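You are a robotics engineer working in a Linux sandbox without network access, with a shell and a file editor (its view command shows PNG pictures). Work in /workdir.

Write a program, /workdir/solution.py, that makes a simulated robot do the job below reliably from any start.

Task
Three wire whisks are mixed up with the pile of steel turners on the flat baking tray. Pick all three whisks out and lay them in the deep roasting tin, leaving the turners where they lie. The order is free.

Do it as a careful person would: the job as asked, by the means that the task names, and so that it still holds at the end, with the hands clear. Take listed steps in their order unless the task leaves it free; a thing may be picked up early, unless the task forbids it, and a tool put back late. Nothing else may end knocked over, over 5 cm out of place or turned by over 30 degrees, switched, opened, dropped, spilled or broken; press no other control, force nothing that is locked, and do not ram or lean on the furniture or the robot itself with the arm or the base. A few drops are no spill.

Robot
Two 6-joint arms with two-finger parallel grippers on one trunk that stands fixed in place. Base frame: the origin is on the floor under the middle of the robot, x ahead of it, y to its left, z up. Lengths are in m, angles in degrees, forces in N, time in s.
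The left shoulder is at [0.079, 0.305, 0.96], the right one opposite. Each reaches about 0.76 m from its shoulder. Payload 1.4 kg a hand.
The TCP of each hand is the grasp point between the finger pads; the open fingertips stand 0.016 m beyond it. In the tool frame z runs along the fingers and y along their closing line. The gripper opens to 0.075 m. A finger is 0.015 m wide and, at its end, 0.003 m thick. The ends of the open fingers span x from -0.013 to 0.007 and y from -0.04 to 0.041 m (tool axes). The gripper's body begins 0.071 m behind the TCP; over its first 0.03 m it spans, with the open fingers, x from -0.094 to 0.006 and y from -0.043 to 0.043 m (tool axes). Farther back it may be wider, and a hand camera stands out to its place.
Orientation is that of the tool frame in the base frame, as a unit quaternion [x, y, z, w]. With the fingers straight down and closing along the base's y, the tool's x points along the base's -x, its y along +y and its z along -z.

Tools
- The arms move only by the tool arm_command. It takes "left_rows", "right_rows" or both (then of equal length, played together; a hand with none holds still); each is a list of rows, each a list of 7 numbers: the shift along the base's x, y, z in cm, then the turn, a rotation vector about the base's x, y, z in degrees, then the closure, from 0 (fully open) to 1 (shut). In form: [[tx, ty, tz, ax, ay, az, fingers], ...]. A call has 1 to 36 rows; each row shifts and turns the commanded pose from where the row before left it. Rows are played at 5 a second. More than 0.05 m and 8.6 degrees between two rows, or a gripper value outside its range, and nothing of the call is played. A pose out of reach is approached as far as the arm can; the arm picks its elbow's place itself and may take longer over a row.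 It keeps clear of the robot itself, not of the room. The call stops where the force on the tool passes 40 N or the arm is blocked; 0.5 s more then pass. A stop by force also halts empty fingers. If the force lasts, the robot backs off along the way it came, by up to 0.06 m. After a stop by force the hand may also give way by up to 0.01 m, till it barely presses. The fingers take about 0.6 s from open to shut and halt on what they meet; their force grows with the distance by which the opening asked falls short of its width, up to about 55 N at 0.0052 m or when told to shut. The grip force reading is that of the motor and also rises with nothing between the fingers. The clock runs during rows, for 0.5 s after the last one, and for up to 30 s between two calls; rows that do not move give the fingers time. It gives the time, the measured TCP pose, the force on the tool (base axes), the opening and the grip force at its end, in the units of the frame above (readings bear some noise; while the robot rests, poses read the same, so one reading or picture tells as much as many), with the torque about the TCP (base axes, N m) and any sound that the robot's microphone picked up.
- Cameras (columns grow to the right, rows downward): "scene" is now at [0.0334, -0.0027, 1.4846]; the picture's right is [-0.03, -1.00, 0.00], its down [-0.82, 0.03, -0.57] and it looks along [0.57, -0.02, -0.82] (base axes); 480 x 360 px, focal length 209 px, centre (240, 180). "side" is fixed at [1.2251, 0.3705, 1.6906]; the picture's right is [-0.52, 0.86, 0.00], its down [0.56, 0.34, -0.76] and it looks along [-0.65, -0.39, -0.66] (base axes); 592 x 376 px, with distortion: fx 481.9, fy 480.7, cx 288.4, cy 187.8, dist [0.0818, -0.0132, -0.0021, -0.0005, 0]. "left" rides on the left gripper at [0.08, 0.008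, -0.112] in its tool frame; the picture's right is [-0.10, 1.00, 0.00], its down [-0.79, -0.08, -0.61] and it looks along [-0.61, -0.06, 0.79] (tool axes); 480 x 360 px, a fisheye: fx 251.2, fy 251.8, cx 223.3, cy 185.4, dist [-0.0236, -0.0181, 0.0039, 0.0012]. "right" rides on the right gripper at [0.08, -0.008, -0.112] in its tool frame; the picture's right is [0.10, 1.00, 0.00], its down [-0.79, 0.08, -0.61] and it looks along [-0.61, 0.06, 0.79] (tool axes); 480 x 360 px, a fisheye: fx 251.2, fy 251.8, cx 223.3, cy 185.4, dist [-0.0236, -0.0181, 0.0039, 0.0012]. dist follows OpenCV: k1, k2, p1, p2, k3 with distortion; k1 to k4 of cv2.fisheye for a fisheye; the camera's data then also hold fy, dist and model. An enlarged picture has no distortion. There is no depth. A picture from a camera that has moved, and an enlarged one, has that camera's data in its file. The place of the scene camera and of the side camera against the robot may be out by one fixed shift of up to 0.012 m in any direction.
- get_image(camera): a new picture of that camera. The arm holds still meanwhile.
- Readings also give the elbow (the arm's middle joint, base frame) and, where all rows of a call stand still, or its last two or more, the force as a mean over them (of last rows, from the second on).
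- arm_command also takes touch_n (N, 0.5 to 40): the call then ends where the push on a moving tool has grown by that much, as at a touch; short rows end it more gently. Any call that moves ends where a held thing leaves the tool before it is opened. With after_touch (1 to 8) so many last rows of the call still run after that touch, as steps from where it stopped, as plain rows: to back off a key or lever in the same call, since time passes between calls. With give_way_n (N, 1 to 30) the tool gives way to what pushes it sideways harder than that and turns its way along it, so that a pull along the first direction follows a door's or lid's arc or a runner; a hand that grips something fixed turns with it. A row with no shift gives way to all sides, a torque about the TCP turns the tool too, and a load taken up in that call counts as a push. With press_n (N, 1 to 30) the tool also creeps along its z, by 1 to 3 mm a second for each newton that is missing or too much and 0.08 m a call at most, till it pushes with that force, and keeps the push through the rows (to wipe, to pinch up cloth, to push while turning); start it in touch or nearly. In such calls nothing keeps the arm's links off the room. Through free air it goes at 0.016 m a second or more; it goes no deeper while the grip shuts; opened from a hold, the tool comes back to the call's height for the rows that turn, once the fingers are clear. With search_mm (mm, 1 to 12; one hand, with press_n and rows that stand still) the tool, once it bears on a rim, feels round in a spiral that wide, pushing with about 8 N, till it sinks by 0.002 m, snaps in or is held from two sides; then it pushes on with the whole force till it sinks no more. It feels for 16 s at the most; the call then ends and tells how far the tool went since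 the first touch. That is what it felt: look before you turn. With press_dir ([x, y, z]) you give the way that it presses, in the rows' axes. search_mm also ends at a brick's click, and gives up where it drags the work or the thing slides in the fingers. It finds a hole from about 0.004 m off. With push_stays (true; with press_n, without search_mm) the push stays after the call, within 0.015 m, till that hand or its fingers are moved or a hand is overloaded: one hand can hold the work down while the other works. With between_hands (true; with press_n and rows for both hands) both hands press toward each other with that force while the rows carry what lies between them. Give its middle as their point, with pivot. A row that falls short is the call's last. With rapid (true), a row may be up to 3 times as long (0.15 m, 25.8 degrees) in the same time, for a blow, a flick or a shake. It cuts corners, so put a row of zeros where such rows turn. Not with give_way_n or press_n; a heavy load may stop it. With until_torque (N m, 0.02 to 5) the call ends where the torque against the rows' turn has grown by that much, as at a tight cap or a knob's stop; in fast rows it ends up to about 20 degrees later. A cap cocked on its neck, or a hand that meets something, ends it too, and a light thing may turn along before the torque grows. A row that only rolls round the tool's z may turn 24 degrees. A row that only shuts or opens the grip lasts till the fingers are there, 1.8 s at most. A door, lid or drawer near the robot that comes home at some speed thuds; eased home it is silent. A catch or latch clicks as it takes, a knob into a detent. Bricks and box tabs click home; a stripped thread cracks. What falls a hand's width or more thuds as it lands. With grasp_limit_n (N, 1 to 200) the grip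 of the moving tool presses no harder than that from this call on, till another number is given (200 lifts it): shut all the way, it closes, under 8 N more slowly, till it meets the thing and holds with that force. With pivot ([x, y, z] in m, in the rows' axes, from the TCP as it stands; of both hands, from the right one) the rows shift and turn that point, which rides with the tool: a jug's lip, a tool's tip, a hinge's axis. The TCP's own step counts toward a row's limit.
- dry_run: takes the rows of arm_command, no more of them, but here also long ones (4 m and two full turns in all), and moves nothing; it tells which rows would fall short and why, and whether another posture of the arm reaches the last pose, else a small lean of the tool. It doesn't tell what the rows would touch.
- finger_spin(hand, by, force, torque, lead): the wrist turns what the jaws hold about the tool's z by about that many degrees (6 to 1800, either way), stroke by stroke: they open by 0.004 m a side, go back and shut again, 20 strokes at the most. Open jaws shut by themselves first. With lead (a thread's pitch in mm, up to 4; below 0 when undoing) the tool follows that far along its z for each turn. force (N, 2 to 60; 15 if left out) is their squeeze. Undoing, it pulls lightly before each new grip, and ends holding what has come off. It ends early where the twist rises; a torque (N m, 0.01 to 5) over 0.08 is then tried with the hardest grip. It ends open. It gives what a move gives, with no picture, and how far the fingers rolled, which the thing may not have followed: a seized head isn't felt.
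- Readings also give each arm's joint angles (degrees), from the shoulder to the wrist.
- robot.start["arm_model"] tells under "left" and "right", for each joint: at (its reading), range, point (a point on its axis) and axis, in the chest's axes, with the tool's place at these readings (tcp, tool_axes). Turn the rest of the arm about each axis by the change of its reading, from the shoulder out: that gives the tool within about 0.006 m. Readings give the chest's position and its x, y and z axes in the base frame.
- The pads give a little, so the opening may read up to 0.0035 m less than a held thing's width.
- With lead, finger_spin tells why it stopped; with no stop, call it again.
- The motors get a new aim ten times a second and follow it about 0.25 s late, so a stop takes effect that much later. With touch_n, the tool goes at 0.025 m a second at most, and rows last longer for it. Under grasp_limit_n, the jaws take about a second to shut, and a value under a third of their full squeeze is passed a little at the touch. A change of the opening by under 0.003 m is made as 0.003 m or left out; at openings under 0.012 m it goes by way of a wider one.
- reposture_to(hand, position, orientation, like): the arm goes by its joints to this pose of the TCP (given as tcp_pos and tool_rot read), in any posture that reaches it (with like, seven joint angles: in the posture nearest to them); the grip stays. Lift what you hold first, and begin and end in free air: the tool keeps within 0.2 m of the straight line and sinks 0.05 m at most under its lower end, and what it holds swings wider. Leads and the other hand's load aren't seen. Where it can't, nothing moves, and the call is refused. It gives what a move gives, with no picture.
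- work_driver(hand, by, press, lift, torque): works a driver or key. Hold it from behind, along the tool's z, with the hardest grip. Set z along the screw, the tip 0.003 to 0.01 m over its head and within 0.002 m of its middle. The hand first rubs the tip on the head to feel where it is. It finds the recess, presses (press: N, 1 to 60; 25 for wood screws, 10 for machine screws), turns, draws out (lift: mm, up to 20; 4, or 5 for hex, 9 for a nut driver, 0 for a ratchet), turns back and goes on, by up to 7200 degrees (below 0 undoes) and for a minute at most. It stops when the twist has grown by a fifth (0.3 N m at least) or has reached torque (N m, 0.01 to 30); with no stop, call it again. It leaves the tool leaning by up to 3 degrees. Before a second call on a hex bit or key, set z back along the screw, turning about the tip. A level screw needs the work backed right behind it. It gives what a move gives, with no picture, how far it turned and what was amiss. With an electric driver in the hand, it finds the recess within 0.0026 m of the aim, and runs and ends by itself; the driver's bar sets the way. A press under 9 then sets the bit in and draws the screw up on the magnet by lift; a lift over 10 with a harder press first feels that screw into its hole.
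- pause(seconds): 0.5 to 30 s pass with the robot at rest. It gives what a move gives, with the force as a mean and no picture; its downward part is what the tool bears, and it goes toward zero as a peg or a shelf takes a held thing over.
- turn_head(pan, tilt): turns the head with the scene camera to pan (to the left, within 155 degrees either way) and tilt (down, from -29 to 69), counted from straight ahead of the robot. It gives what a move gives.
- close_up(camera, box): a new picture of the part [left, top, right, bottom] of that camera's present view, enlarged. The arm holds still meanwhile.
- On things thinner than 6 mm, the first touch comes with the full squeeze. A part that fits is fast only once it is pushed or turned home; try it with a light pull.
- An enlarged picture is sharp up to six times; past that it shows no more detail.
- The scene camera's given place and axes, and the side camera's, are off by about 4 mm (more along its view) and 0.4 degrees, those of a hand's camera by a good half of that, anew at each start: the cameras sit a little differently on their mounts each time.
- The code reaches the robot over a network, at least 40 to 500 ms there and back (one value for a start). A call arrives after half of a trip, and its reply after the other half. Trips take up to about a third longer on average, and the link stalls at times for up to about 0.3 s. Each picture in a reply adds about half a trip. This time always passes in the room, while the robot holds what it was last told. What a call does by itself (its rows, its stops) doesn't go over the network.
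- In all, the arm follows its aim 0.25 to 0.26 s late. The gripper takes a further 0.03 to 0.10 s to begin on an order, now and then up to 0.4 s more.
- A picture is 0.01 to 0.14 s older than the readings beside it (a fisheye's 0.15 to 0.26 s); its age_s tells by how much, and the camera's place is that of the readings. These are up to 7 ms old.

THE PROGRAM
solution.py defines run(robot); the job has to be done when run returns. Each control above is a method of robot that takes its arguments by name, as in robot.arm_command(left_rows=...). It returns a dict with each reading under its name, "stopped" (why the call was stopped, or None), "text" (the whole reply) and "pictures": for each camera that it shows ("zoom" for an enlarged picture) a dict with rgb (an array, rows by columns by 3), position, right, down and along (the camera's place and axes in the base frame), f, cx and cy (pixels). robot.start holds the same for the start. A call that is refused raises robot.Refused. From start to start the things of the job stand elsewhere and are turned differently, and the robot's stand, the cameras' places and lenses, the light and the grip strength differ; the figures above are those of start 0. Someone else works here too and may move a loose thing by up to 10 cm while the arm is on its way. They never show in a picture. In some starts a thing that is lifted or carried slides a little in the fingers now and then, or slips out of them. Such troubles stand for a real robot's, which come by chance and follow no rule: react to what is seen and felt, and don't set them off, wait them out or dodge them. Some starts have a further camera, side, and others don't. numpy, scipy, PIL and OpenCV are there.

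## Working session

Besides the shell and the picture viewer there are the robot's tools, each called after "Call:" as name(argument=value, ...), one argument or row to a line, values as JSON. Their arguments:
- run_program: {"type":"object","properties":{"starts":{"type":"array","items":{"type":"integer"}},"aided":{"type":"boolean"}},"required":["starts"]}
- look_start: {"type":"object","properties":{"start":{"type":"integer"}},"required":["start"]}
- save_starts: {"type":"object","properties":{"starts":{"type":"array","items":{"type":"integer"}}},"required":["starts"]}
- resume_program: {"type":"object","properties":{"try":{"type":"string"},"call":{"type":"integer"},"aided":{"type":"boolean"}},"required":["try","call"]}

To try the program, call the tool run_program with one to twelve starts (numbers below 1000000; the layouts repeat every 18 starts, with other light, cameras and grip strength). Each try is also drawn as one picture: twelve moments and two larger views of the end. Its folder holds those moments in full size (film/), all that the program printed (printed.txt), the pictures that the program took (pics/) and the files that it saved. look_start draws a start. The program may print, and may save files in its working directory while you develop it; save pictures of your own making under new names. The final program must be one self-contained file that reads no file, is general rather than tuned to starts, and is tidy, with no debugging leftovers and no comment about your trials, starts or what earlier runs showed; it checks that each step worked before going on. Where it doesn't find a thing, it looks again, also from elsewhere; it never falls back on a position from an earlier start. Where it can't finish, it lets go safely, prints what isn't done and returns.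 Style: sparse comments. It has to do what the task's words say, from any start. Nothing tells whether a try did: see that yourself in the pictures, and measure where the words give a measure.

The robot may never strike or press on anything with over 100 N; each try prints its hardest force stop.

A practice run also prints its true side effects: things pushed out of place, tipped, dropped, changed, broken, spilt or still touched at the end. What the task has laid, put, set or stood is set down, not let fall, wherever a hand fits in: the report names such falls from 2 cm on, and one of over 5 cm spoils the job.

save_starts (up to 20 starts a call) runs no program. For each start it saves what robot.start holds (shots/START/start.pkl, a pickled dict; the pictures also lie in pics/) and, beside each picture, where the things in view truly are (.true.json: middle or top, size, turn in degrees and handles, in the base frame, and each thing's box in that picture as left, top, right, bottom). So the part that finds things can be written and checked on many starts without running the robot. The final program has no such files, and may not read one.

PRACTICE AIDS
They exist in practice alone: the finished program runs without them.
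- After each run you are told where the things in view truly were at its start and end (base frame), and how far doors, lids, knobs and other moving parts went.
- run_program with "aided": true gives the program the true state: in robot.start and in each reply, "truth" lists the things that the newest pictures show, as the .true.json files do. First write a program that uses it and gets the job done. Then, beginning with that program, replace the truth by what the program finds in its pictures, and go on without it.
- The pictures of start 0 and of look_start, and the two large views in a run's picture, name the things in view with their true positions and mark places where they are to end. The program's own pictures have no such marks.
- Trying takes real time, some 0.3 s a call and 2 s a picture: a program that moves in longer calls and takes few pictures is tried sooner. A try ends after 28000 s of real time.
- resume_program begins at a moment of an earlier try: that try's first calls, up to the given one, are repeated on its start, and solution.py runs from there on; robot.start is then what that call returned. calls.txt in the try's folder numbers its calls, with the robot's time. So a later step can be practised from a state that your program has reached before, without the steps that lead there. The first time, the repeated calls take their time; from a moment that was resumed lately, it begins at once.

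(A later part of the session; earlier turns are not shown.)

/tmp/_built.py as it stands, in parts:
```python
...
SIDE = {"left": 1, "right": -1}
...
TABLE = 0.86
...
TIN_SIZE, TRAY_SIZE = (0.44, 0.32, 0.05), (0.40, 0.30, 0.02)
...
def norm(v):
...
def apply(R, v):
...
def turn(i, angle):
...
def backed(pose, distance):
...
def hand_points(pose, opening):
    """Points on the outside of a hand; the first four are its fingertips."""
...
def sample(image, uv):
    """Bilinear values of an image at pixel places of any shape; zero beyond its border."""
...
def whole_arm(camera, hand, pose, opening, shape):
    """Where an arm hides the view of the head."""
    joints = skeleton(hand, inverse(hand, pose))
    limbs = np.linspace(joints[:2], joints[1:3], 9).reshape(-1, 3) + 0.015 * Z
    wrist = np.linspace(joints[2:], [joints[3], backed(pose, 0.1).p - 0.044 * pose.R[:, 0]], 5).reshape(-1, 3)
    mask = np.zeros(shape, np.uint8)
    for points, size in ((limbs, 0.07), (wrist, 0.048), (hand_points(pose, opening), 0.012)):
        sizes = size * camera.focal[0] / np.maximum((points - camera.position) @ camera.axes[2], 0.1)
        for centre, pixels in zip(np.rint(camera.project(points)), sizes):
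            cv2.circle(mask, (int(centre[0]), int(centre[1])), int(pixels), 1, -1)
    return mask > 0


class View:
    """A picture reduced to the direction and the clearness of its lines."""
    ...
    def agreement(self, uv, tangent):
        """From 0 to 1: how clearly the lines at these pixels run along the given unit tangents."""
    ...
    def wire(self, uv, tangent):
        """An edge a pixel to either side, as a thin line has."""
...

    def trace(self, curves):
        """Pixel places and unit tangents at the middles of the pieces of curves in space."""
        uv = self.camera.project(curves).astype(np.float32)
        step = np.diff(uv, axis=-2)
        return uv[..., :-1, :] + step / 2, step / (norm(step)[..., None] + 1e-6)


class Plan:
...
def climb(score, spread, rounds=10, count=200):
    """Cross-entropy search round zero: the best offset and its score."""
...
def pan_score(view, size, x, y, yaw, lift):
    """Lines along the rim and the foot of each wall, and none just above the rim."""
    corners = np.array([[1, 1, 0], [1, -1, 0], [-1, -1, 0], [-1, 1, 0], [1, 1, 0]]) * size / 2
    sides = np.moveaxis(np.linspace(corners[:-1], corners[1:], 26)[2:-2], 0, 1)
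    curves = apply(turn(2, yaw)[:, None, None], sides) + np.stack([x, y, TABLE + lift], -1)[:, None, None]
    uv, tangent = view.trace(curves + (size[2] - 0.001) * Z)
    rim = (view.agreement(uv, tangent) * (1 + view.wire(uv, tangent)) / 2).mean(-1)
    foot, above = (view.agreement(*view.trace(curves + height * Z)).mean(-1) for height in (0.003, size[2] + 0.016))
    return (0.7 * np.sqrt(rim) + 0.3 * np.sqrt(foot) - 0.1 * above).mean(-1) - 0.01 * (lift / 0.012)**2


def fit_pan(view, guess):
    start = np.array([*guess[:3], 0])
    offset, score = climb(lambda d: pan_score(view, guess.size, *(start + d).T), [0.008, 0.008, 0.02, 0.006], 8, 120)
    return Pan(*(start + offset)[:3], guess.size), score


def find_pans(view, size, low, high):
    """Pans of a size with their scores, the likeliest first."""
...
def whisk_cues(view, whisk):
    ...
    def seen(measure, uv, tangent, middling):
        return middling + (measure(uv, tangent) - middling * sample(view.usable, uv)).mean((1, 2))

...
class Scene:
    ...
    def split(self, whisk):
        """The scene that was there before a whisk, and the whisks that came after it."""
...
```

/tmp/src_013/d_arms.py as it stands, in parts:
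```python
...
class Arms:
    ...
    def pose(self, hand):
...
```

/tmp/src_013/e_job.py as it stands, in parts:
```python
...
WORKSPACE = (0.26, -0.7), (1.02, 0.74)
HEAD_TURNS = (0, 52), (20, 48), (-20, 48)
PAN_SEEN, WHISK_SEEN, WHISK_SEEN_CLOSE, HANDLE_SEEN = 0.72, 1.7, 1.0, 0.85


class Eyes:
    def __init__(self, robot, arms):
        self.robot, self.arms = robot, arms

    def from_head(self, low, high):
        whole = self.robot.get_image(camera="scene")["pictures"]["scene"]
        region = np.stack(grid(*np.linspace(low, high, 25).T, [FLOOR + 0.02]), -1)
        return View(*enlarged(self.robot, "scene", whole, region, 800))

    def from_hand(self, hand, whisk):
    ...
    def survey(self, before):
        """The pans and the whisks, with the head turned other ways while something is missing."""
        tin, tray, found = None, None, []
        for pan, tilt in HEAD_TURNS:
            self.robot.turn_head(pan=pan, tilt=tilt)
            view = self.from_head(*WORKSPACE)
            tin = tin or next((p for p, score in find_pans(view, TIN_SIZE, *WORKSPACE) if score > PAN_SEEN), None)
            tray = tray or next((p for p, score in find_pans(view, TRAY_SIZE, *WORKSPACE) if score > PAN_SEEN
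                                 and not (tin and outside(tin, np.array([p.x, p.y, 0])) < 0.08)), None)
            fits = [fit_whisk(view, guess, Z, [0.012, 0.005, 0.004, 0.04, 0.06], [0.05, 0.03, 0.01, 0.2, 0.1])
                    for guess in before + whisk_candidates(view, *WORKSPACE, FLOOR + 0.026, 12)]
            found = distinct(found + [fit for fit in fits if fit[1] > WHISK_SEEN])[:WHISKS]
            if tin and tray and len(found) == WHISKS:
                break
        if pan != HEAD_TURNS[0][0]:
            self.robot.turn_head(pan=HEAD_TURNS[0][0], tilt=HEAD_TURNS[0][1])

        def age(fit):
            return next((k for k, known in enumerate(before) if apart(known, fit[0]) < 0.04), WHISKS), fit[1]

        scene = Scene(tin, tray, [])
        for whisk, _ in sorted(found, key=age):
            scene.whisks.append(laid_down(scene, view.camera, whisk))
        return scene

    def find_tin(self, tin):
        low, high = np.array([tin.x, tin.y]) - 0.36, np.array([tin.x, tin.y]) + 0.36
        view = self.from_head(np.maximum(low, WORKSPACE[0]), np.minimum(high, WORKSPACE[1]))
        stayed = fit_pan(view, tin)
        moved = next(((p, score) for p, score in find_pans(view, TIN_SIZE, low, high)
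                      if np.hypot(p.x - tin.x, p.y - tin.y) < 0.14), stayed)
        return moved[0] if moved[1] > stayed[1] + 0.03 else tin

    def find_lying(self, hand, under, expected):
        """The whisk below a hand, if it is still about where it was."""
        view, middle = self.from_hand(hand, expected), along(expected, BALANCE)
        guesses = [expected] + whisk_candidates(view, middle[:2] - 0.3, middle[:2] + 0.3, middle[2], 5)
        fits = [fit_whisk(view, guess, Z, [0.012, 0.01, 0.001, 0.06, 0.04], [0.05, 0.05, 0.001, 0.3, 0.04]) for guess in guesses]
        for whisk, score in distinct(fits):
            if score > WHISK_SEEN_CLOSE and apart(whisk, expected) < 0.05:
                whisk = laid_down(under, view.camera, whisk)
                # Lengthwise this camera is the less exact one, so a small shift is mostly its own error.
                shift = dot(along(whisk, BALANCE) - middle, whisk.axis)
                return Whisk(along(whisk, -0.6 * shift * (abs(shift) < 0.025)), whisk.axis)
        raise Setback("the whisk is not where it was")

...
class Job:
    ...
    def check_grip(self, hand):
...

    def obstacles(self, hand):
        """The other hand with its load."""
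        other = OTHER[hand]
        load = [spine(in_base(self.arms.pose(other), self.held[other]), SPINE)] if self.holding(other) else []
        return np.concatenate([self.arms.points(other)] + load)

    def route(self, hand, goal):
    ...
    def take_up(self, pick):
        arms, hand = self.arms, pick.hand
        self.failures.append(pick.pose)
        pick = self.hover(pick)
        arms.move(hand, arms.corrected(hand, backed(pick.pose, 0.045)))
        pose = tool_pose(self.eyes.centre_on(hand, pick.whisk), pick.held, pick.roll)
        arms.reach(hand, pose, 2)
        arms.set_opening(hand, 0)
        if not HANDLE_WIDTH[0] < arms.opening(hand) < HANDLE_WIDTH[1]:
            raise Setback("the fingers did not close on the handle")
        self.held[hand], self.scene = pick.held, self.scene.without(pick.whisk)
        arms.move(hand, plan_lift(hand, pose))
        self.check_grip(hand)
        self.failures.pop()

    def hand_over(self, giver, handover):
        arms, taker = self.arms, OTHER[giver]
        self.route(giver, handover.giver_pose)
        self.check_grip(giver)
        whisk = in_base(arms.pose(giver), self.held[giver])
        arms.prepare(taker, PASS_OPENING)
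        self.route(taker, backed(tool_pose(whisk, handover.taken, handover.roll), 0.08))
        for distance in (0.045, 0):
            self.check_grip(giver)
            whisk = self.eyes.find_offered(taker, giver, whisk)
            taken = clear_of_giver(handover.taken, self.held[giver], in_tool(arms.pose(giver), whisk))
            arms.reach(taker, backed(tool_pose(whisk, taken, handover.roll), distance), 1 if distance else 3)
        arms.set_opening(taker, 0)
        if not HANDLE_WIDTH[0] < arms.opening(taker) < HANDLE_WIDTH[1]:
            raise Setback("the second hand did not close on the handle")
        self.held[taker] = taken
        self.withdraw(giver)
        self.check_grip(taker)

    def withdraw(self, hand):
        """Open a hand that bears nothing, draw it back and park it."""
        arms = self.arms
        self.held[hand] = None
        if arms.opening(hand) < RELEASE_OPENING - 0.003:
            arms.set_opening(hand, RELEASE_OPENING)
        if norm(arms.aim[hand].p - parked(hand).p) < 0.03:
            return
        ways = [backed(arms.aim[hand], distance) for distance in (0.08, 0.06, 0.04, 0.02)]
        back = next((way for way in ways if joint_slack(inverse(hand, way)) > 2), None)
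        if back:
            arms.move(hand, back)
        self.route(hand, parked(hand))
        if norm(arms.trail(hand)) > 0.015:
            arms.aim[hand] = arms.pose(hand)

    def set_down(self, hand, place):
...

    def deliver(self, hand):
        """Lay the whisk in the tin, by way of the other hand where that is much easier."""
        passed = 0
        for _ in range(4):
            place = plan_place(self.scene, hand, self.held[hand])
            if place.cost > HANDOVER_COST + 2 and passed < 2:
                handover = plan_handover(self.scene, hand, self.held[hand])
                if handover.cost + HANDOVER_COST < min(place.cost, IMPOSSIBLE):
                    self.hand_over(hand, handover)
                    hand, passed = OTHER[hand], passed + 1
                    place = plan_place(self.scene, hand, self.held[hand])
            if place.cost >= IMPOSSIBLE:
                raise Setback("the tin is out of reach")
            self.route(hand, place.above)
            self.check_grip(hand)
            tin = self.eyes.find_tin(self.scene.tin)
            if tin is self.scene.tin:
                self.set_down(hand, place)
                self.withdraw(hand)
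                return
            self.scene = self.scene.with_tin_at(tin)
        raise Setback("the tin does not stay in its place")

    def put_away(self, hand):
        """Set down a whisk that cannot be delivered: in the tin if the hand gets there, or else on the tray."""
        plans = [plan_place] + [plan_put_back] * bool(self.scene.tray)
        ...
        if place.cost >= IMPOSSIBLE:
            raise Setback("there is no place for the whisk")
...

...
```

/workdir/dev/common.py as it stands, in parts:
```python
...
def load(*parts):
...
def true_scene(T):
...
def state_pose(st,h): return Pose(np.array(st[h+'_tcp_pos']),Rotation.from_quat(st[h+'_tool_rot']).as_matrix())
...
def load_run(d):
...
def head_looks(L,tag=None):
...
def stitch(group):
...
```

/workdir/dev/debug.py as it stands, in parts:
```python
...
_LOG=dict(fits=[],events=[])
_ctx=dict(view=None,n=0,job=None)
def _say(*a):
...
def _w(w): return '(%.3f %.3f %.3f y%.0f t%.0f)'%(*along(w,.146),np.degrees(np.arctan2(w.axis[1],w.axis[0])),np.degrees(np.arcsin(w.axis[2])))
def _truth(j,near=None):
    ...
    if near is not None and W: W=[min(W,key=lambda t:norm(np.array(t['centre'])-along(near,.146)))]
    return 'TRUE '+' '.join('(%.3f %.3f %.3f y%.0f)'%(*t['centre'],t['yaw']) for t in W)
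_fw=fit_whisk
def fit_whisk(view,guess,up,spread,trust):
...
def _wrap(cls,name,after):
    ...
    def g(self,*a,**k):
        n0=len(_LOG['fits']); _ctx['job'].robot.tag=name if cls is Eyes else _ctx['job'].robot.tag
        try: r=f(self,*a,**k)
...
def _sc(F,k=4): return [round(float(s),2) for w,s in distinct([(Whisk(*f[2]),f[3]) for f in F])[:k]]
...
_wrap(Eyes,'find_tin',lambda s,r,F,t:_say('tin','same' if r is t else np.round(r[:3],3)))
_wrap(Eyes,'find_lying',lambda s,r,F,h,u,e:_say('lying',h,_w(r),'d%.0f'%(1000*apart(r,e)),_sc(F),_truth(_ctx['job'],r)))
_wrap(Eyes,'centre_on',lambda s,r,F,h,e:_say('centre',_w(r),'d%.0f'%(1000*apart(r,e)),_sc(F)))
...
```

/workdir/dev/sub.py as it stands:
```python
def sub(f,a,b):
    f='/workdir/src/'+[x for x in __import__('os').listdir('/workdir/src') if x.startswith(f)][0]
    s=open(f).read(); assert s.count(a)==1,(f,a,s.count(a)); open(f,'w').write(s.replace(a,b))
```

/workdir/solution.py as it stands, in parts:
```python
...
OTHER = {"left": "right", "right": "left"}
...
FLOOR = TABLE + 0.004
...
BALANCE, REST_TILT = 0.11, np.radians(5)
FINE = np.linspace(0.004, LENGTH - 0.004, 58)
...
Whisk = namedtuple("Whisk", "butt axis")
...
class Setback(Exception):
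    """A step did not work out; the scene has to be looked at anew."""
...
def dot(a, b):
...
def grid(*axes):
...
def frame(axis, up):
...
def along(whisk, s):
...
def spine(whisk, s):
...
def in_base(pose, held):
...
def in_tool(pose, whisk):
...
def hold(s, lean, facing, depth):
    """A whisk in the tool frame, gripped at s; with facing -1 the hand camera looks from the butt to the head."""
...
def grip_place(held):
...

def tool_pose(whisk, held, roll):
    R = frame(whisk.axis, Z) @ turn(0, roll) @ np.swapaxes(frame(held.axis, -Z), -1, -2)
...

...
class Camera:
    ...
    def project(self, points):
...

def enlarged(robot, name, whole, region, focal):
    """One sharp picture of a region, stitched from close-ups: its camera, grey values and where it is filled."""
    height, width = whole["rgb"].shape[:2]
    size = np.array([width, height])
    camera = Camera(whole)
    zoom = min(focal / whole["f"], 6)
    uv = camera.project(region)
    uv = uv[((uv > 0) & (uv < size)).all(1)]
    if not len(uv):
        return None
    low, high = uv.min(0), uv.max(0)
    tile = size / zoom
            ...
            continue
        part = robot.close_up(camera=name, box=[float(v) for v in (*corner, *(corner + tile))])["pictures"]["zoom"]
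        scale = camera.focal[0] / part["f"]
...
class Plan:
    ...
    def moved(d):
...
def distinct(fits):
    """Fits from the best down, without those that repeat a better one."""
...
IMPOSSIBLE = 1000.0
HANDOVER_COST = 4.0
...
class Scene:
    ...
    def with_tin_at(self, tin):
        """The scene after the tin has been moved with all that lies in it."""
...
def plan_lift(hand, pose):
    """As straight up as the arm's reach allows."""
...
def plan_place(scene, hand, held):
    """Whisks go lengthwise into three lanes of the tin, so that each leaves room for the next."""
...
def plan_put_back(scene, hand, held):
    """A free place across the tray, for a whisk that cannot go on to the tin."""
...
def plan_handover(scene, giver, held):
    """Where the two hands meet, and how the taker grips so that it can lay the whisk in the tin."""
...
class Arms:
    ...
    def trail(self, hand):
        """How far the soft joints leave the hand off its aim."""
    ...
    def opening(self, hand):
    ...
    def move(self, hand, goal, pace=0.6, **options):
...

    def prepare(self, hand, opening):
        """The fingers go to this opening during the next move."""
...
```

View /workdir/dev/t.png

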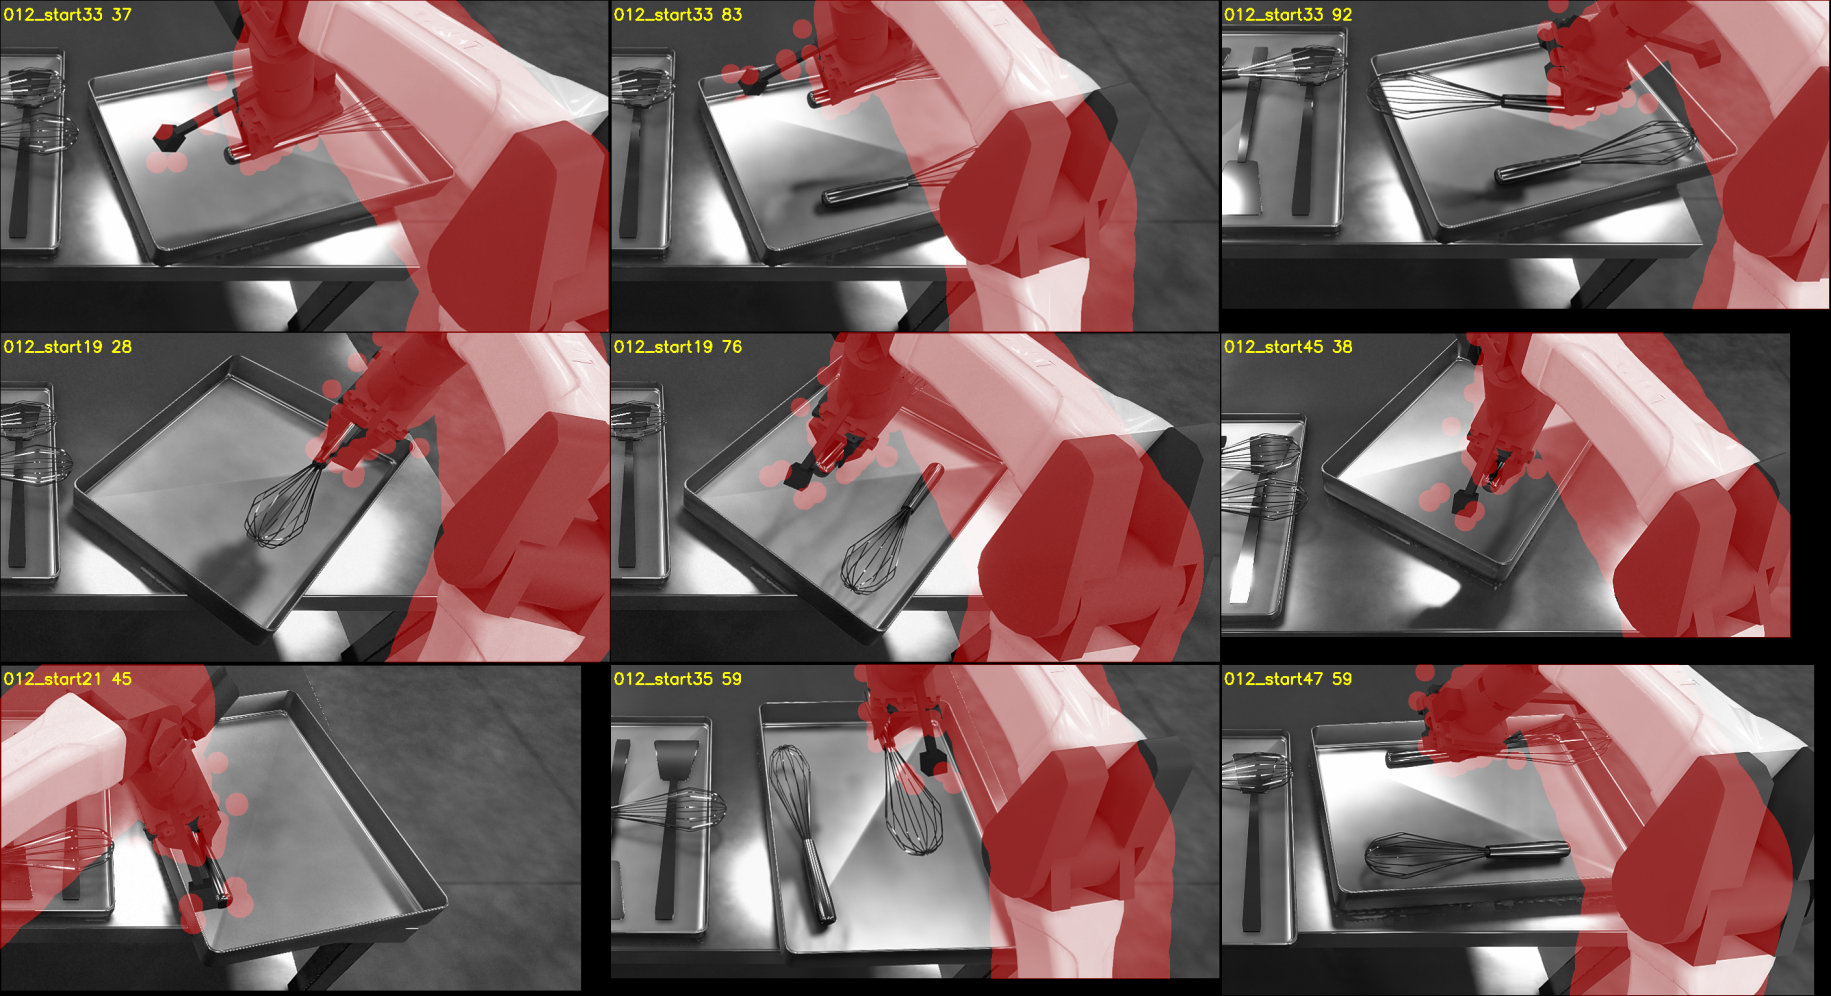

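```bash
cd /workdir && python3 - <<'E'
exec(open('dev/sub.py').read())
sub('b2','''    limbs = np.linspace(joints[:2], joints[1:3], 9).reshape(-1, 3) + 0.015 * Z
    wrist = np.linspace(joints[2:], [joints[3], backed(pose, 0.1).p - 0.044 * pose.R[:, 0]], 5).reshape(-1, 3)
    mask = np.zeros(shape, np.uint8)
    for points, size in ((limbs, 0.07), (wrist, 0.048), (hand_points(pose, opening), 0.012)):
''','''    upper_arm, forearm = np.linspace(*joints[:2], 9), np.linspace(*joints[1:3], 9) + 0.025 * Z
    wrist = np.r_[np.linspace(*joints[2:], 3), np.linspace(joints[3], joints[3] + 0.066 * pose.R[:, 2], 3)]
    mask = np.zeros(shape, np.uint8)
    for points, size in ((upper_arm, 0.065), (forearm, 0.055), (wrist, 0.046), (hand_points(pose, opening), 0.011)):
''')
sub('b2','''    def trace(self, curves):''','''    def seen(self, values, uv, middling):
        """Values of a measure, with pixels that are out of sight counted as middling."""
        return values + middling * (1 - sample(self.usable, uv))

    def trace(self, curves):''')
E
cat > dev/t14.py <<'E'
exec(open('/workdir/dev/common.py').read()); load('a','b','c')
import glob
MID=float(sys.argv[1])
def pan_score(view, size, x, y, yaw, lift):
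    corners = np.array([[1, 1, 0], [1, -1, 0], [-1, -1, 0], [-1, 1, 0], [1, 1, 0]]) * size / 2
    sides = np.moveaxis(np.linspace(corners[:-1], corners[1:], 26)[2:-2], 0, 1)
    curves = apply(turn(2, yaw)[:, None, None], sides) + np.stack([x, y, TABLE + lift], -1)[:, None, None]
    uv, tangent = view.trace(curves + (size[2] - 0.001) * Z)
    rim = view.seen(view.agreement(uv, tangent) * (1 + view.wire(uv, tangent)) / 2, uv, MID).mean(-1)
    uv, tangent = view.trace(curves + 0.003 * Z)
    foot = view.seen(view.agreement(uv, tangent), uv, MID).mean(-1)
    above = view.agreement(*view.trace(curves + (size[2] + 0.016) * Z)).mean(-1)
    return (0.7 * np.sqrt(rim) + 0.3 * np.sqrt(foot) - 0.1 * above).mean(-1) - 0.01 * (lift / 0.012)**2
def off(a,b):
    sw=(a.yaw-b.yaw+np.pi/2)%np.pi-np.pi/2
    return np.hypot(a.x-b.x,a.y-b.y)+.2*abs(sw)
for d in sorted(glob.glob('runs/012_*'))[int(sys.argv[2])::2]:
    L=load_run(d); T=true_scene(L['start_truth']).tin
    for g in head_looks(L,'find_tin'):
        cam,val,ok=stitch(g); st=g[0]['state']
        for h in SIDE: ok&=~whole_arm(cam,h,state_pose(st,h),st[h+'_grip_width'],val.shape)
        v=View(cam,val,ok); c=np.array(T[:2]); F=find_pans(v,TIN_SIZE,c-.36,c+.36); loc=fit_pan(v,T)
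        print(d[5:],g[0]['n'],'local %.2f(%.0f)'%(loc[1],1000*off(loc[0],T)),'|',*['%.2f(%.0f)'%(s,1000*off(p,T)) for p,s in F],flush=True)
E
(python3 dev/t14.py 0.3 0 > /tmp/a0 & python3 dev/t14.py 0.3 1 > /tmp/a1; wait); cat /tmp/a0 /tmp/a1
```

```text
012_start19 28 local 0.85(13) | 0.85(14) 0.84(12) 0.68(48) 0.56(101) 0.49(104) 0.42(111)
012_start19 76 local 0.74(14) | 0.75(13) 0.68(390) 0.51(408) 0.47(310) 0.47(305) 0.45(325)
012_start19 149 local 0.75(13) | 0.75(14) 0.65(51) 0.61(49) 0.59(153) 0.54(83) 0.44(333)
012_start25 36 local 0.81(7) | 0.81(7) 0.81(7) 0.72(18) 0.59(55) 0.50(472) 0.37(517)
012_start25 101 local 0.80(3) | 0.80(3) 0.64(72) 0.64(73) 0.59(54) 0.59(57) 0.45(98)
012_start25 145 local 0.80(8) | 0.80(8) 0.63(57) 0.61(72) 0.58(141) 0.50(519) 0.45(151)
012_start32 25 local 0.74(10) | 0.74(10) 0.73(5) 0.61(25) 0.61(27) 0.61(52) 0.60(142)
012_start32 73 local 0.80(6) | 0.80(6) 0.70(54) 0.65(64) 0.61(143) 0.59(174) 0.50(216)
012_start32 119 local 0.81(6) | 0.81(6) 0.68(65) 0.65(53) 0.61(151) 0.52(141) 0.52(175)
012_start34 25 local 0.85(7) | 0.85(7) 0.85(7) 0.77(60) 0.76(61) 0.74(32) 0.53(101)
012_start34 72 local 0.83(6) | 0.83(6) 0.78(63) 0.77(28) 0.74(66) 0.66(77) 0.63(420)
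012_start34 118 local 0.84(7) | 0.84(7) 0.80(29) 0.76(62) 0.74(69) 0.67(97) 0.67(182)
012_start40 36 local 0.80(10) | 0.80(10) 0.80(9) 0.78(10) 0.63(54) 0.56(494) 0.47(538)
012_start40 79 local 0.73(12) | 0.73(13) 0.73(11) 0.61(47) 0.57(59) 0.55(181) 0.49(538)
012_start40 122 local 0.82(9) | 0.82(9) 0.82(9) 0.66(56) 0.66(56) 0.52(202) 0.46(550)
012_start45 38 local 0.78(6) | 0.78(6) 0.72(25) 0.68(396) 0.56(412) 0.52(391) 0.50(305)
012_start45 83 local 0.72(5) | 0.68(389) 0.68(25) 0.63(410) 0.53(312) 0.53(436) 0.49(349)
012_start45 184 local 0.70(3) | 0.69(6) 0.66(27) 0.63(406) 0.54(313) 0.53(435) 0.53(433)
012_start21 45 local 0.70(3) | 0.70(2) 0.70(2) 0.57(387) 0.57(373) 0.53(406) 0.53(406)
012_start21 79 local 0.72(7) | 0.72(7) 0.59(132) 0.58(101) 0.50(432) 0.48(153) 0.48(416)
012_start21 121 local 0.70(7) | 0.70(7) 0.57(86) 0.56(134) 0.56(63) 0.55(106) 0.52(114)
012_start31 25 local 0.83(9) | 0.83(9) 0.76(47) 0.76(48) 0.75(50) 0.69(24) 0.56(439)
012_start31 73 local 0.84(11) | 0.84(8) 0.84(11) 0.76(46) 0.75(50) 0.74(50) 0.72(48)
012_start31 119 local 0.81(7) | 0.82(8) 0.81(9) 0.77(49) 0.77(49) 0.74(51) 0.74(51)
012_start33 37 local 0.75(8) | 0.75(8) 0.67(13) 0.65(152) 0.58(393) 0.56(206) 0.45(417)
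012_start33 83 local 0.68(11) | 0.68(152) 0.68(11) 0.61(208) 0.59(392) 0.50(430) 0.47(456)
012_start33 92 local 0.79(6) | 0.79(7) 0.79(7) 0.68(36) 0.67(39) 0.65(149) 0.60(215)
012_start33 101 local 0.68(9) | 0.68(9) 0.68(153) 0.61(210) 0.59(386) 0.50(431) 0.47(458)
012_start33 110 local 0.77(6) | 0.77(6) 0.77(6) 0.66(34) 0.66(34) 0.64(152) 0.54(385)
012_start33 158 local 0.64(13) | 0.68(391) 0.68(391) 0.67(158) 0.64(15) 0.64(13) 0.48(456)
012_start35 24 local 0.80(13) | 0.80(12) 0.80(11) 0.76(30) 0.68(41) 0.68(364) 0.67(37)
012_start35 59 local 0.81(8) | 0.81(9) 0.72(100) 0.70(37) 0.65(139) 0.65(139) 0.65(139)
012_start35 104 local 0.84(9) | 0.84(10) 0.72(57) 0.69(37) 0.64(100) 0.63(161) 0.57(411)
012_start41 35 local 0.72(13) | 0.72(13) 0.60(387) 0.55(173) 0.51(232) 0.51(424) 0.46(244)
012_start41 111 local 0.76(8) | 0.76(9) 0.63(43) 0.57(232) 0.54(426) 0.52(173) 0.51(245)
012_start41 166 local 0.78(7) | 0.79(7) 0.66(62) 0.63(234) 0.62(45) 0.51(213) 0.41(459)
012_start47 26 local 0.84(11) | 0.84(11) 0.74(53) 0.74(53) 0.73(43) 0.68(91) 0.65(70)
012_start47 59 local 0.73(12) | 0.73(13) 0.71(90) 0.70(75) 0.69(47) 0.62(120) 0.55(159)
012_start47 101 local 0.69(14) | 0.69(90) 0.66(71) 0.65(136) 0.63(161) 0.62(440) 0.58(453)
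```

```bash
cd /workdir && python3 - <<'E'
exec(open('dev/sub.py').read())
sub('b2','''    rim = (view.agreement(uv, tangent) * (1 + view.wire(uv, tangent)) / 2).mean(-1)
    foot, above = (view.agreement(*view.trace(curves + height * Z)).mean(-1) for height in (0.003, size[2] + 0.016))
''','''    rim = view.seen(view.agreement(uv, tangent) * (1 + view.wire(uv, tangent)) / 2, uv, 0.3).mean(-1)
    uv, tangent = view.trace(curves + 0.003 * Z)
    foot = view.seen(view.agreement(uv, tangent), uv, 0.3).mean(-1)
    above = view.agreement(*view.trace(curves + (size[2] + 0.016) * Z)).mean(-1)
''')
sub('b2','''def fit_pan(view, guess):
    start = np.array([*guess[:3], 0])
    offset, score = climb(lambda d: pan_score(view, guess.size, *(start + d).T), [0.008, 0.008, 0.02, 0.006], 8, 120)
''','''def fit_pan(view, guess, trust=1.0):
    start = np.array([*guess[:3], 0])
    offset, score = climb(lambda d: pan_score(view, guess.size, *(start + d).T) - 0.01 * (norm(d * [1, 1, 0.2, 0]) / trust)**2,
                          [0.008, 0.008, 0.02, 0.006], 8, 120)
''')
sub('b3','''        return middling + (measure(uv, tangent) - middling * sample(view.usable, uv)).mean((1, 2))''','''        return view.seen(measure(uv, tangent), uv, middling).mean((1, 2))''')
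E
cat >> dev/common.py <<'E'
def head_view(g):
    cam,val,ok=stitch(g); st=g[0]['state']
    for h in SIDE: ok&=~whole_arm(cam,h,state_pose(st,h),st[h+'_grip_width'],val.shape)
    return View(cam,val,ok)
def pan_off(a,b):
    sw=(a.yaw-b.yaw+np.pi/2)%np.pi-np.pi/2
    return np.hypot(a.x-b.x,a.y-b.y)+.2*abs(sw)
E
cat > dev/t15.py <<'E'
exec(open('/workdir/dev/common.py').read()); load('a','b','c','d','e')
import glob
for d in sorted(glob.glob('runs/01[02]_*'))[int(sys.argv[1])::2]:
    L=load_run(d); T=true_scene(L['start_truth'])
    G=head_looks(L,'survey')
    for g in (G[0],G[-1]):
        v=head_view(g)
        print(d[5:],g[0]['n'],'tin',*['%.2f(%.0f)'%(s,1000*pan_off(p,T.tin)) for p,s in find_pans(v,TIN_SIZE,*WORKSPACE)[:4]],'| tray',*['%.2f(%.0f)'%(s,1000*pan_off(p,T.tray)) for p,s in find_pans(v,TRAY_SIZE,*WORKSPACE)[:4]],flush=True)
E
(python3 dev/t15.py 0 > /tmp/a0 & python3 dev/t15.py 1 > /tmp/a1; wait); cat /tmp/a0 /tmp/a1
```

```text
010_start18 4 tin 0.91(6) 0.91(6) 0.90(6) 0.50(609) | tray 0.89(11) 0.85(551) 0.71(52) 0.62(540)
010_start18 116 tin 0.90(8) 0.66(49) 0.55(561) 0.52(419) | tray 0.91(16) 0.82(550) 0.73(52) 0.71(613)
010_start20 4 tin 0.87(8) 0.87(7) 0.67(55) 0.67(55) | tray 0.86(8) 0.71(728) 0.70(28) 0.67(56)
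010_start20 117 tin 0.87(8) 0.87(7) 0.70(54) 0.64(110) | tray 0.88(9) 0.73(26) 0.73(55) 0.62(766)
010_start22 4 tin 0.90(5) 0.70(59) 0.60(413) 0.59(545) | tray 0.89(437) 0.88(3) 0.88(439) 0.88(4)
010_start22 127 tin 0.90(5) 0.70(61) 0.70(61) 0.66(78) | tray 0.91(7) 0.87(438) 0.87(438) 0.76(442)
010_start26 4 tin 0.84(6) 0.61(42) 0.50(676) 0.50(523) | tray 0.87(10) 0.79(675) 0.68(62) 0.61(394)
010_start26 125 tin 0.83(5) 0.64(50) 0.58(39) 0.57(79) | tray 0.90(13) 0.74(675) 0.73(44) 0.69(656)
010_start28 4 tin 0.84(8) 0.69(45) 0.60(689) 0.59(695) | tray 0.89(9) 0.70(346) 0.68(375) 0.66(54)
010_start28 106 tin 0.83(9) 0.70(36) 0.65(686) 0.65(66) | tray 0.93(13) 0.71(54) 0.64(392) 0.64(686)
010_start30 4 tin 0.89(13) 0.89(12) 0.70(45) 0.63(436) | tray 0.88(451) 0.83(11) 0.83(12) 0.61(478)
010_start30 144 tin 0.88(13) 0.68(45) 0.61(75) 0.60(68) | tray 0.89(16) 0.85(451) 0.64(480) 0.62(478)
012_start19 4 tin 0.86(13) 0.67(48) 0.56(514) 0.48(525) | tray 0.84(587) 0.83(13) 0.83(13) 0.79(15)
012_start19 162 tin 0.87(13) 0.67(48) 0.58(52) 0.58(83) | tray 0.88(14) 0.87(9) 0.83(587) 0.71(568)
012_start25 4 tin 0.90(7) 0.68(56) 0.55(406) 0.55(610) | tray 0.91(6) 0.91(5) 0.91(5) 0.91(5)
012_start25 157 tin 0.90(7) 0.69(56) 0.66(70) 0.65(607) | tray 0.95(8) 0.94(8) 0.88(447) 0.66(71)
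012_start32 4 tin 0.83(5) 0.66(52) 0.55(738) 0.53(712) | tray 0.89(4) 0.89(3) 0.72(732) 0.69(737)
012_start32 132 tin 0.83(5) 0.72(54) 0.61(140) 0.58(664) | tray 0.91(3) 0.91(3) 0.70(731) 0.66(742)
012_start34 4 tin 0.91(6) 0.91(7) 0.80(61) 0.80(61) | tray 0.89(325) 0.89(326) 0.85(5) 0.85(5)
012_start34 131 tin 0.90(6) 0.90(6) 0.81(30) 0.79(60) | tray 0.89(6) 0.89(4) 0.85(325) 0.71(47)
012_start40 4 tin 0.89(8) 0.69(54) 0.62(430) 0.58(398) | tray 0.88(14) 0.88(14) 0.88(14) 0.88(14)
012_start40 133 tin 0.88(8) 0.68(55) 0.63(68) 0.57(637) | tray 0.90(13) 0.90(10) 0.84(436) 0.72(51)
012_start45 4 tin 0.90(5) 0.69(53) 0.58(595) 0.54(564) | tray 0.90(1) 0.90(0) 0.90(4) 0.89(586)
012_start45 196 tin 0.90(5) 0.69(51) 0.66(46) 0.61(598) | tray 0.92(0) 0.92(1) 0.91(6) 0.89(586)
010_start19 4 tin 0.85(13) 0.66(44) 0.58(584) 0.56(515) | tray 0.84(14) 0.84(13) 0.84(12) 0.83(587)
010_start19 193 tin 0.87(12) 0.68(47) 0.58(583) 0.57(515) | tray 0.87(13) 0.87(13) 0.87(14) 0.86(10)
010_start21 4 tin 0.82(7) 0.82(7) 0.64(33) 0.63(38) | tray 0.84(4) 0.84(4) 0.84(5) 0.84(5)
010_start21 119 tin 0.81(7) 0.69(562) 0.63(36) 0.59(422) | tray 0.88(8) 0.88(4) 0.87(7) 0.69(413)
010_start23 4 tin 0.83(2) 0.66(49) 0.51(617) 0.50(614) | tray 0.88(6) 0.81(482) 0.66(393) 0.63(373)
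010_start23 125 tin 0.83(2) 0.66(49) 0.62(600) 0.57(595) | tray 0.90(7) 0.79(483) 0.61(172) 0.61(509)
010_start27 4 tin 0.88(7) 0.67(54) 0.50(574) 0.47(545) | tray 0.88(3) 0.88(3) 0.88(3) 0.87(585)
010_start27 129 tin 0.87(5) 0.68(53) 0.65(45) 0.52(735) | tray 0.90(3) 0.90(3) 0.85(585) 0.80(564)
010_start29 4 tin 0.86(5) 0.73(54) 0.73(55) 0.70(47) | tray 0.84(4) 0.70(48) 0.66(64) 0.64(708)
010_start29 115 tin 0.85(5) 0.76(56) 0.75(51) 0.70(76) | tray 0.89(6) 0.76(48) 0.69(64) 0.66(717)Traceback (most recent call last):
  File "/workdir/dev/t15.py", line 6, in <module>
    for g in (G[0],G[-1]):
              ~^^^
IndexError: list index out of range
```

```bash
cd /workdir && python3 - <<'E'
import glob,re,numpy as np
for tag in ('lying','centre','offered'):
    S=[]
    for f in sorted(glob.glob('runs/012_*/events.txt')):
        for l in open(f):
            if l.split()[2:3]==[tag]:
                m=re.search(r'\[([^\]]*)\]',l); s=[float(x) for x in m.group(1).split(',')]; d=re.search(r' d(\d+)',l)
                S.append((s[0],s[1] if len(s)>1 else 0,int(d.group(1)) if d else 0))
    S=np.array(S); print(tag,len(S),np.sort(S[:,0])[:12],np.sort(S[:,1])[-8:],np.sort(S[:,2])[-10:])
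E
ls runs/010_start32 runs/010_start32/pics | head -20; cat runs/010_start32/printed.txt | tail -5
```

```text
lying 44 [1.51 1.53 1.59 1.6  1.63 1.64 1.67 1.68 1.7  1.7  1.71 1.76] [1.77 1.81 1.87 1.89 1.9  1.91 1.94 1.97] [14. 15. 16. 16. 18. 18. 19. 19. 20. 31.]
centre 43 [1.41 1.47 1.48 1.5  1.52 1.61 1.62 1.63 1.65 1.68 1.7  1.71] [0. 0. 0. 0. 0. 0. 0. 0.] [ 4.  4.  4.  4.  5.  6.  8.  8.  8. 17.]
offered 51 [1.23 1.23 1.26 1.29 1.3  1.32 1.37 1.39 1.4  1.43 1.43 1.44] [0.   0.   0.   0.   0.   0.   0.58 1.23] [0. 0. 0. 0. 0. 0. 0. 0. 0. 0.]
runs/010_start32:
calls.txt
events.txt
film
film.png
fits.pkl
log.pkl
pics
printed.txt
solution.py

runs/010_start32/pics:
000_left.json
000_left.png
000_right.json
000_right.png
000_scene.json
000_scene.png
000_side.json
000_side.png
Setback: the right arm does not reach its place.
Setback: the right arm does not reach its place.
Not done: the arms could not be moved clear; no whisk was moved.
```

```bash
cd /workdir && python3 - <<'E'
exec(open('dev/sub.py').read())
sub('e','PAN_SEEN, WHISK_SEEN, WHISK_SEEN_CLOSE, HANDLE_SEEN = 0.72, 1.7, 1.0, 0.85','PAN_SEEN, WHISK_SEEN, WHISK_SEEN_CLOSE, HANDLE_SEEN = 0.74, 1.7, 1.3, 0.85')
sub('e','''    def from_head(self, low, high):
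        whole = self.robot.get_image(camera="scene")["pictures"]["scene"]
        region = np.stack(grid(*np.linspace(low, high, 25).T, [FLOOR + 0.02]), -1)
        return View(*enlarged(self.robot, "scene", whole, region, 800))
''','''    def from_head(self, region):
        camera, values, usable = enlarged(self.robot, region)
        for hand in SIDE:
            usable &= ~whole_arm(camera, hand, self.arms.pose(hand), self.arms.opening(hand), values.shape)
        return View(camera, values, usable)
''')
sub('e','view = self.from_head(*WORKSPACE)','view = self.from_head(patch(*WORKSPACE))')
sub('e','''class Eyes:
''','''def patch(low, high):
    return np.stack(grid(*np.linspace(np.maximum(low, WORKSPACE[0]), np.minimum(high, WORKSPACE[1]), 25).T, [FLOOR + 0.02]), -1)


class Eyes:
''')
sub('e','''        view = self.from_head(np.maximum(low, WORKSPACE[0]), np.minimum(high, WORKSPACE[1]))
        stayed = fit_pan(view, tin)
''','''        view = self.from_head(patch(low, high))
        stayed = fit_pan(view, tin, 0.005)
''')
sub('e','''        return moved[0] if moved[1] > stayed[1] + 0.03 else tin
''','''        return moved[0] if moved[1] > stayed[1] + 0.05 else tin

    def find_swing(self, hand, held):
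        """The angle by which a held whisk has swung between the fingers, as far as the head can see it."""
        pose = self.arms.pose(hand)
        guesses = [in_base(pose, swung(held, angle)) for angle in np.radians(np.arange(-72, 73, 12))]
        view = self.from_head(np.concatenate([spine(guess, FINE) for guess in guesses]))
        whisk, score = distinct([fit_whisk(view, guess, pose.R[:, 1], [0.01, 0.007, 0.005, 0.08, 0.03], [0.02, 0.01, 0.006, 0.3, 0.04])
                                 for guess in guesses])[0]
        axis = in_tool(pose, whisk).axis
        return np.arctan2(np.cross(held.axis, axis)[1], dot(held.axis, axis)) if score > WHISK_SEEN else 0.0
''')
sub('e','''                shift = dot(along(whisk, BALANCE) - middle, whisk.axis)
                return Whisk(along(whisk, -0.6 * shift * (abs(shift) < 0.025)), whisk.axis)
''','''                lengthwise, sideways, _ = (along(whisk, BALANCE) - middle) @ frame(whisk.axis, Z)
                small = abs(lengthwise) < 0.04 and abs(sideways) < 0.025
                return Whisk(along(whisk, -0.7 * lengthwise * small), whisk.axis)
''')
sub('a','''def tool_pose(''','''def swung(held, angle):
    s, axis = grip_place(held), turn(1, angle) @ held.axis
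    return Whisk(along(held, s) - s * axis, axis)


def tool_pose(''')
sub('b1','''def enlarged(robot, name, whole, region, focal):
    """One sharp picture of a region, stitched from close-ups: its camera, grey values and where it is filled."""
    height, width = whole["rgb"].shape[:2]
    size = np.array([width, height])
    camera = Camera(whole)
    zoom = min(focal / whole["f"], 6)
    uv = camera.project(region)
    uv = uv[((uv > 0) & (uv < size)).all(1)]
    if not len(uv):
        return None
''','''def enlarged(robot, region, focal=800):
    """The head's view of a region, stitched from close-ups: its camera, grey values and where it is filled."""
    whole = robot.get_image(camera="scene")["pictures"]["scene"]
    camera, size = Camera(whole), np.array(whole["rgb"].shape[1::-1])
    zoom = min(focal / whole["f"], 6)
    uv = np.clip(camera.project(region), 1, size - 1)
''')
sub('b1','robot.close_up(camera=name,','robot.close_up(camera="scene",')
sub('d','''    def prepare(self, hand, opening):''','''    def pin(self, hand):
        """Make sure of the aim, which a stopped call leaves uncertain."""
        aim = self.aim[hand]
        self.reading = self.robot.reposture_to(hand=hand, position=aim.p.tolist(), like=list(self.reading[hand + "_joint angles"]),
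                                               orientation=Rotation.from_matrix(aim.R).as_quat().tolist())

    def prepare(self, hand, opening):''')
sub('e','''        if norm(arms.trail(hand)) > 0.015:
            arms.aim[hand] = arms.pose(hand)
''','''        arms.pin(hand)
''')
sub('e','''    def obstacles(self, hand):''','''    def grip_unchanged(self, hand):
        self.check_grip(hand)
        angle = self.eyes.find_swing(hand, self.held[hand])
        if abs(angle) < np.radians(12):
            return True
        self.held[hand] = swung(self.held[hand], angle)
        return False

    def obstacles(self, hand):''')
sub('e','''        arms.move(hand, plan_lift(hand, pose))
        self.check_grip(hand)
''','''        arms.move(hand, plan_lift(hand, pose))
        self.grip_unchanged(hand)
''')
sub('e','''        self.route(giver, handover.giver_pose)
        self.check_grip(giver)
        whisk = in_base''','''        whisk = in_base''')
s=open('src/e_job.py').read()
a=s.index('    def deliver(self, hand):'); b=s.index('    def put_away(')
s=s[:a]+'''    def tin_unmoved(self):
        tin = self.eyes.find_tin(self.scene.tin)
        if tin is self.scene.tin:
            return True
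        self.scene = self.scene.with_tin_at(tin)
        return False

    def deliver(self, hand):
        """Lay the whisk in the tin, by way of the other hand where that is much easier."""
        passed = False
        for _ in range(7):
            place = plan_place(self.scene, hand, self.held[hand])
            awkward = place.cost >= (IMPOSSIBLE if passed else HANDOVER_COST + 2)
            handover = plan_handover(self.scene, hand, self.held[hand]) if awkward else None
            if handover and handover.cost + HANDOVER_COST < min(place.cost, IMPOSSIBLE):
                self.route(hand, handover.giver_pose)
                if self.grip_unchanged(hand):
                    self.hand_over(hand, handover)
                    hand, passed = OTHER[hand], True
            elif place.cost < IMPOSSIBLE:
                self.route(hand, place.above)
                if self.grip_unchanged(hand) and self.tin_unmoved():
                    self.set_down(hand, place)
                    return self.withdraw(hand)
            else:
                break
        raise Setback("there is no way to bring the whisk to the tin")

'''+s[b:]
open('src/e_job.py','w').write(s)
s=open('dev/debug.py').read()
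s=s.replace("_wrap(Eyes,'find_lying'","_wrap(Eyes,'find_swing',lambda s,r,F,h,held:_say('swing',h,'%.0f'%np.degrees(r),_sc(F),'believed',_w(in_base(s.arms.pose(h),held)),'fit',_w(Whisk(*max(F,key=lambda f:f[3])[2])),_truth(_ctx['job'],in_base(s.arms.pose(h),held))))\n_wrap(Eyes,'find_lying'")
s=s.replace("'(%.3f %.3f %.3f y%.0f)'%(*t['centre'],t['yaw'])","'(%.3f %.3f %.3f y%.0f t%.0f)'%(*t['centre'],t['yaw'],t['tilt'])")
s=s.replace("n0=len(_LOG['fits']); _ctx","n0=len(_LOG['fits']); _ctx['job'].robot.guess=a[1] if name=='find_swing' else None; _ctx")
open('dev/debug.py','w').write(s)
E
grep -n "reposture" -r dev/*.py runs/011_start19/solution.py | head
cat > dev/t16.py <<'E'
exec(open('/workdir/dev/common.py').read()); load('a','b','c','d','e')
for st in range(int(sys.argv[1]),18,2):
    if st==6: continue
    sc=true_scene(json.load(open(f'shots/{st}/pics/000_scene.true.json'))['things'])
    if not sc.tin or not sc.tray: print(st,'incomplete'); continue
    sc.whisks=[]; out=[]
    for lean in (-50,-25,0,25,50,70):
        held=hold(.093,np.radians(lean),-1,.002)
        out.append('l%d dir%.0f ho%.0f pb%.0f'%(lean,plan_place(sc,'left',held).cost,plan_handover(sc,'left',held).cost,plan_put_back(sc,'left',held).cost))
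    print(st,' | '.join(out),flush=True)
E
(python3 dev/t16.py 0 > /tmp/a0 & python3 dev/t16.py 1 > /tmp/a1; wait); cat /tmp/a0 /tmp/a1
```

```text
0 l-50 dir14 ho16 pb0 | l-25 dir10 ho3 pb0 | l0 dir6 ho2 pb0 | l25 dir4 ho3 pb2 | l50 dir7 ho7 pb1000 | l70 dir9 ho11 pb1000
2 l-50 dir7 ho16 pb0 | l-25 dir7 ho3 pb0 | l0 dir5 ho2 pb0 | l25 dir1 ho3 pb1 | l50 dir1 ho8 pb1000 | l70 dir0 ho11 pb1000
4 l-50 dir1000 ho16 pb0 | l-25 dir1000 ho3 pb0 | l0 dir1000 ho2 pb0 | l25 dir12 ho3 pb1 | l50 dir5 ho7 pb6 | l70 dir1 ho11 pb1000
8 l-50 dir1000 ho15 pb0 | l-25 dir1000 ho3 pb0 | l0 dir1000 ho2 pb0 | l25 dir10 ho3 pb1 | l50 dir1 ho7 pb1000 | l70 dir0 ho10 pb1000
10 l-50 dir1 ho16 pb0 | l-25 dir1 ho3 pb0 | l0 dir1 ho2 pb0 | l25 dir0 ho3 pb0 | l50 dir0 ho7 pb4 | l70 dir0 ho11 pb11
12 l-50 dir1000 ho16 pb1 | l-25 dir1000 ho3 pb2 | l0 dir1000 ho2 pb1 | l25 dir13 ho3 pb0 | l50 dir6 ho7 pb0 | l70 dir2 ho11 pb1
14 l-50 dir4 ho15 pb1 | l-25 dir5 ho3 pb0 | l0 dir2 ho2 pb0 | l25 dir1 ho3 pb2 | l50 dir1 ho7 pb1000 | l70 dir0 ho10 pb1000
16 l-50 dir9 ho16 pb2 | l-25 dir20 ho3 pb3 | l0 dir8 ho2 pb1 | l25 dir2 ho3 pb0 | l50 dir1 ho7 pb0 | l70 dir0 ho11 pb4
1 l-50 dir1000 ho16 pb0 | l-25 dir1000 ho3 pb2 | l0 dir1000 ho2 pb1 | l25 dir1000 ho3 pb0 | l50 dir12 ho7 pb0 | l70 dir4 ho10 pb3
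3 l-50 dir10 ho16 pb1 | l-25 dir9 ho3 pb2 | l0 dir6 ho2 pb1 | l25 dir3 ho3 pb0 | l50 dir6 ho7 pb0 | l70 dir4 ho10 pb3
5 l-50 dir14 ho16 pb1 | l-25 dir1000 ho3 pb0 | l0 dir13 ho2 pb0 | l25 dir1 ho3 pb2 | l50 dir0 ho7 pb1000 | l70 dir0 ho10 pb1000
7 l-50 dir13 ho18 pb0 | l-25 dir1000 ho5 pb1 | l0 dir10 ho4 pb0 | l25 dir0 ho5 pb0 | l50 dir0 ho10 pb0 | l70 dir0 ho13 pb9
9 l-50 dir1000 ho16 pb1 | l-25 dir1000 ho3 pb1 | l0 dir1000 ho2 pb0 | l25 dir1000 ho3 pb2 | l50 dir6 ho7 pb1000 | l70 dir1 ho11 pb1000
11 l-50 dir1000 ho16 pb0 | l-25 dir1000 ho4 pb1 | l0 dir1000 ho3 pb0 | l25 dir8 ho4 pb0 | l50 dir5 ho8 pb0 | l70 dir1 ho11 pb5
13 l-50 dir10 ho16 pb2 | l-25 dir20 ho3 pb3 | l0 dir9 ho2 pb1 | l25 dir2 ho3 pb0 | l50 dir1 ho7 pb0 | l70 dir0 ho11 pb2
15 l-50 dir1000 ho16 pb0 | l-25 dir1000 ho3 pb0 | l0 dir1000 ho2 pb0 | l25 dir11 ho3 pb1 | l50 dir4 ho8 pb2 | l70 dir0 ho11 pb1000
17 l-50 dir6 ho16 pb0 | l-25 dir8 ho3 pb0 | l0 dir4 ho2 pb0 | l25 dir1 ho3 pb0 | l50 dir1 ho7 pb1 | l70 dir0 ho10 pb1000
```

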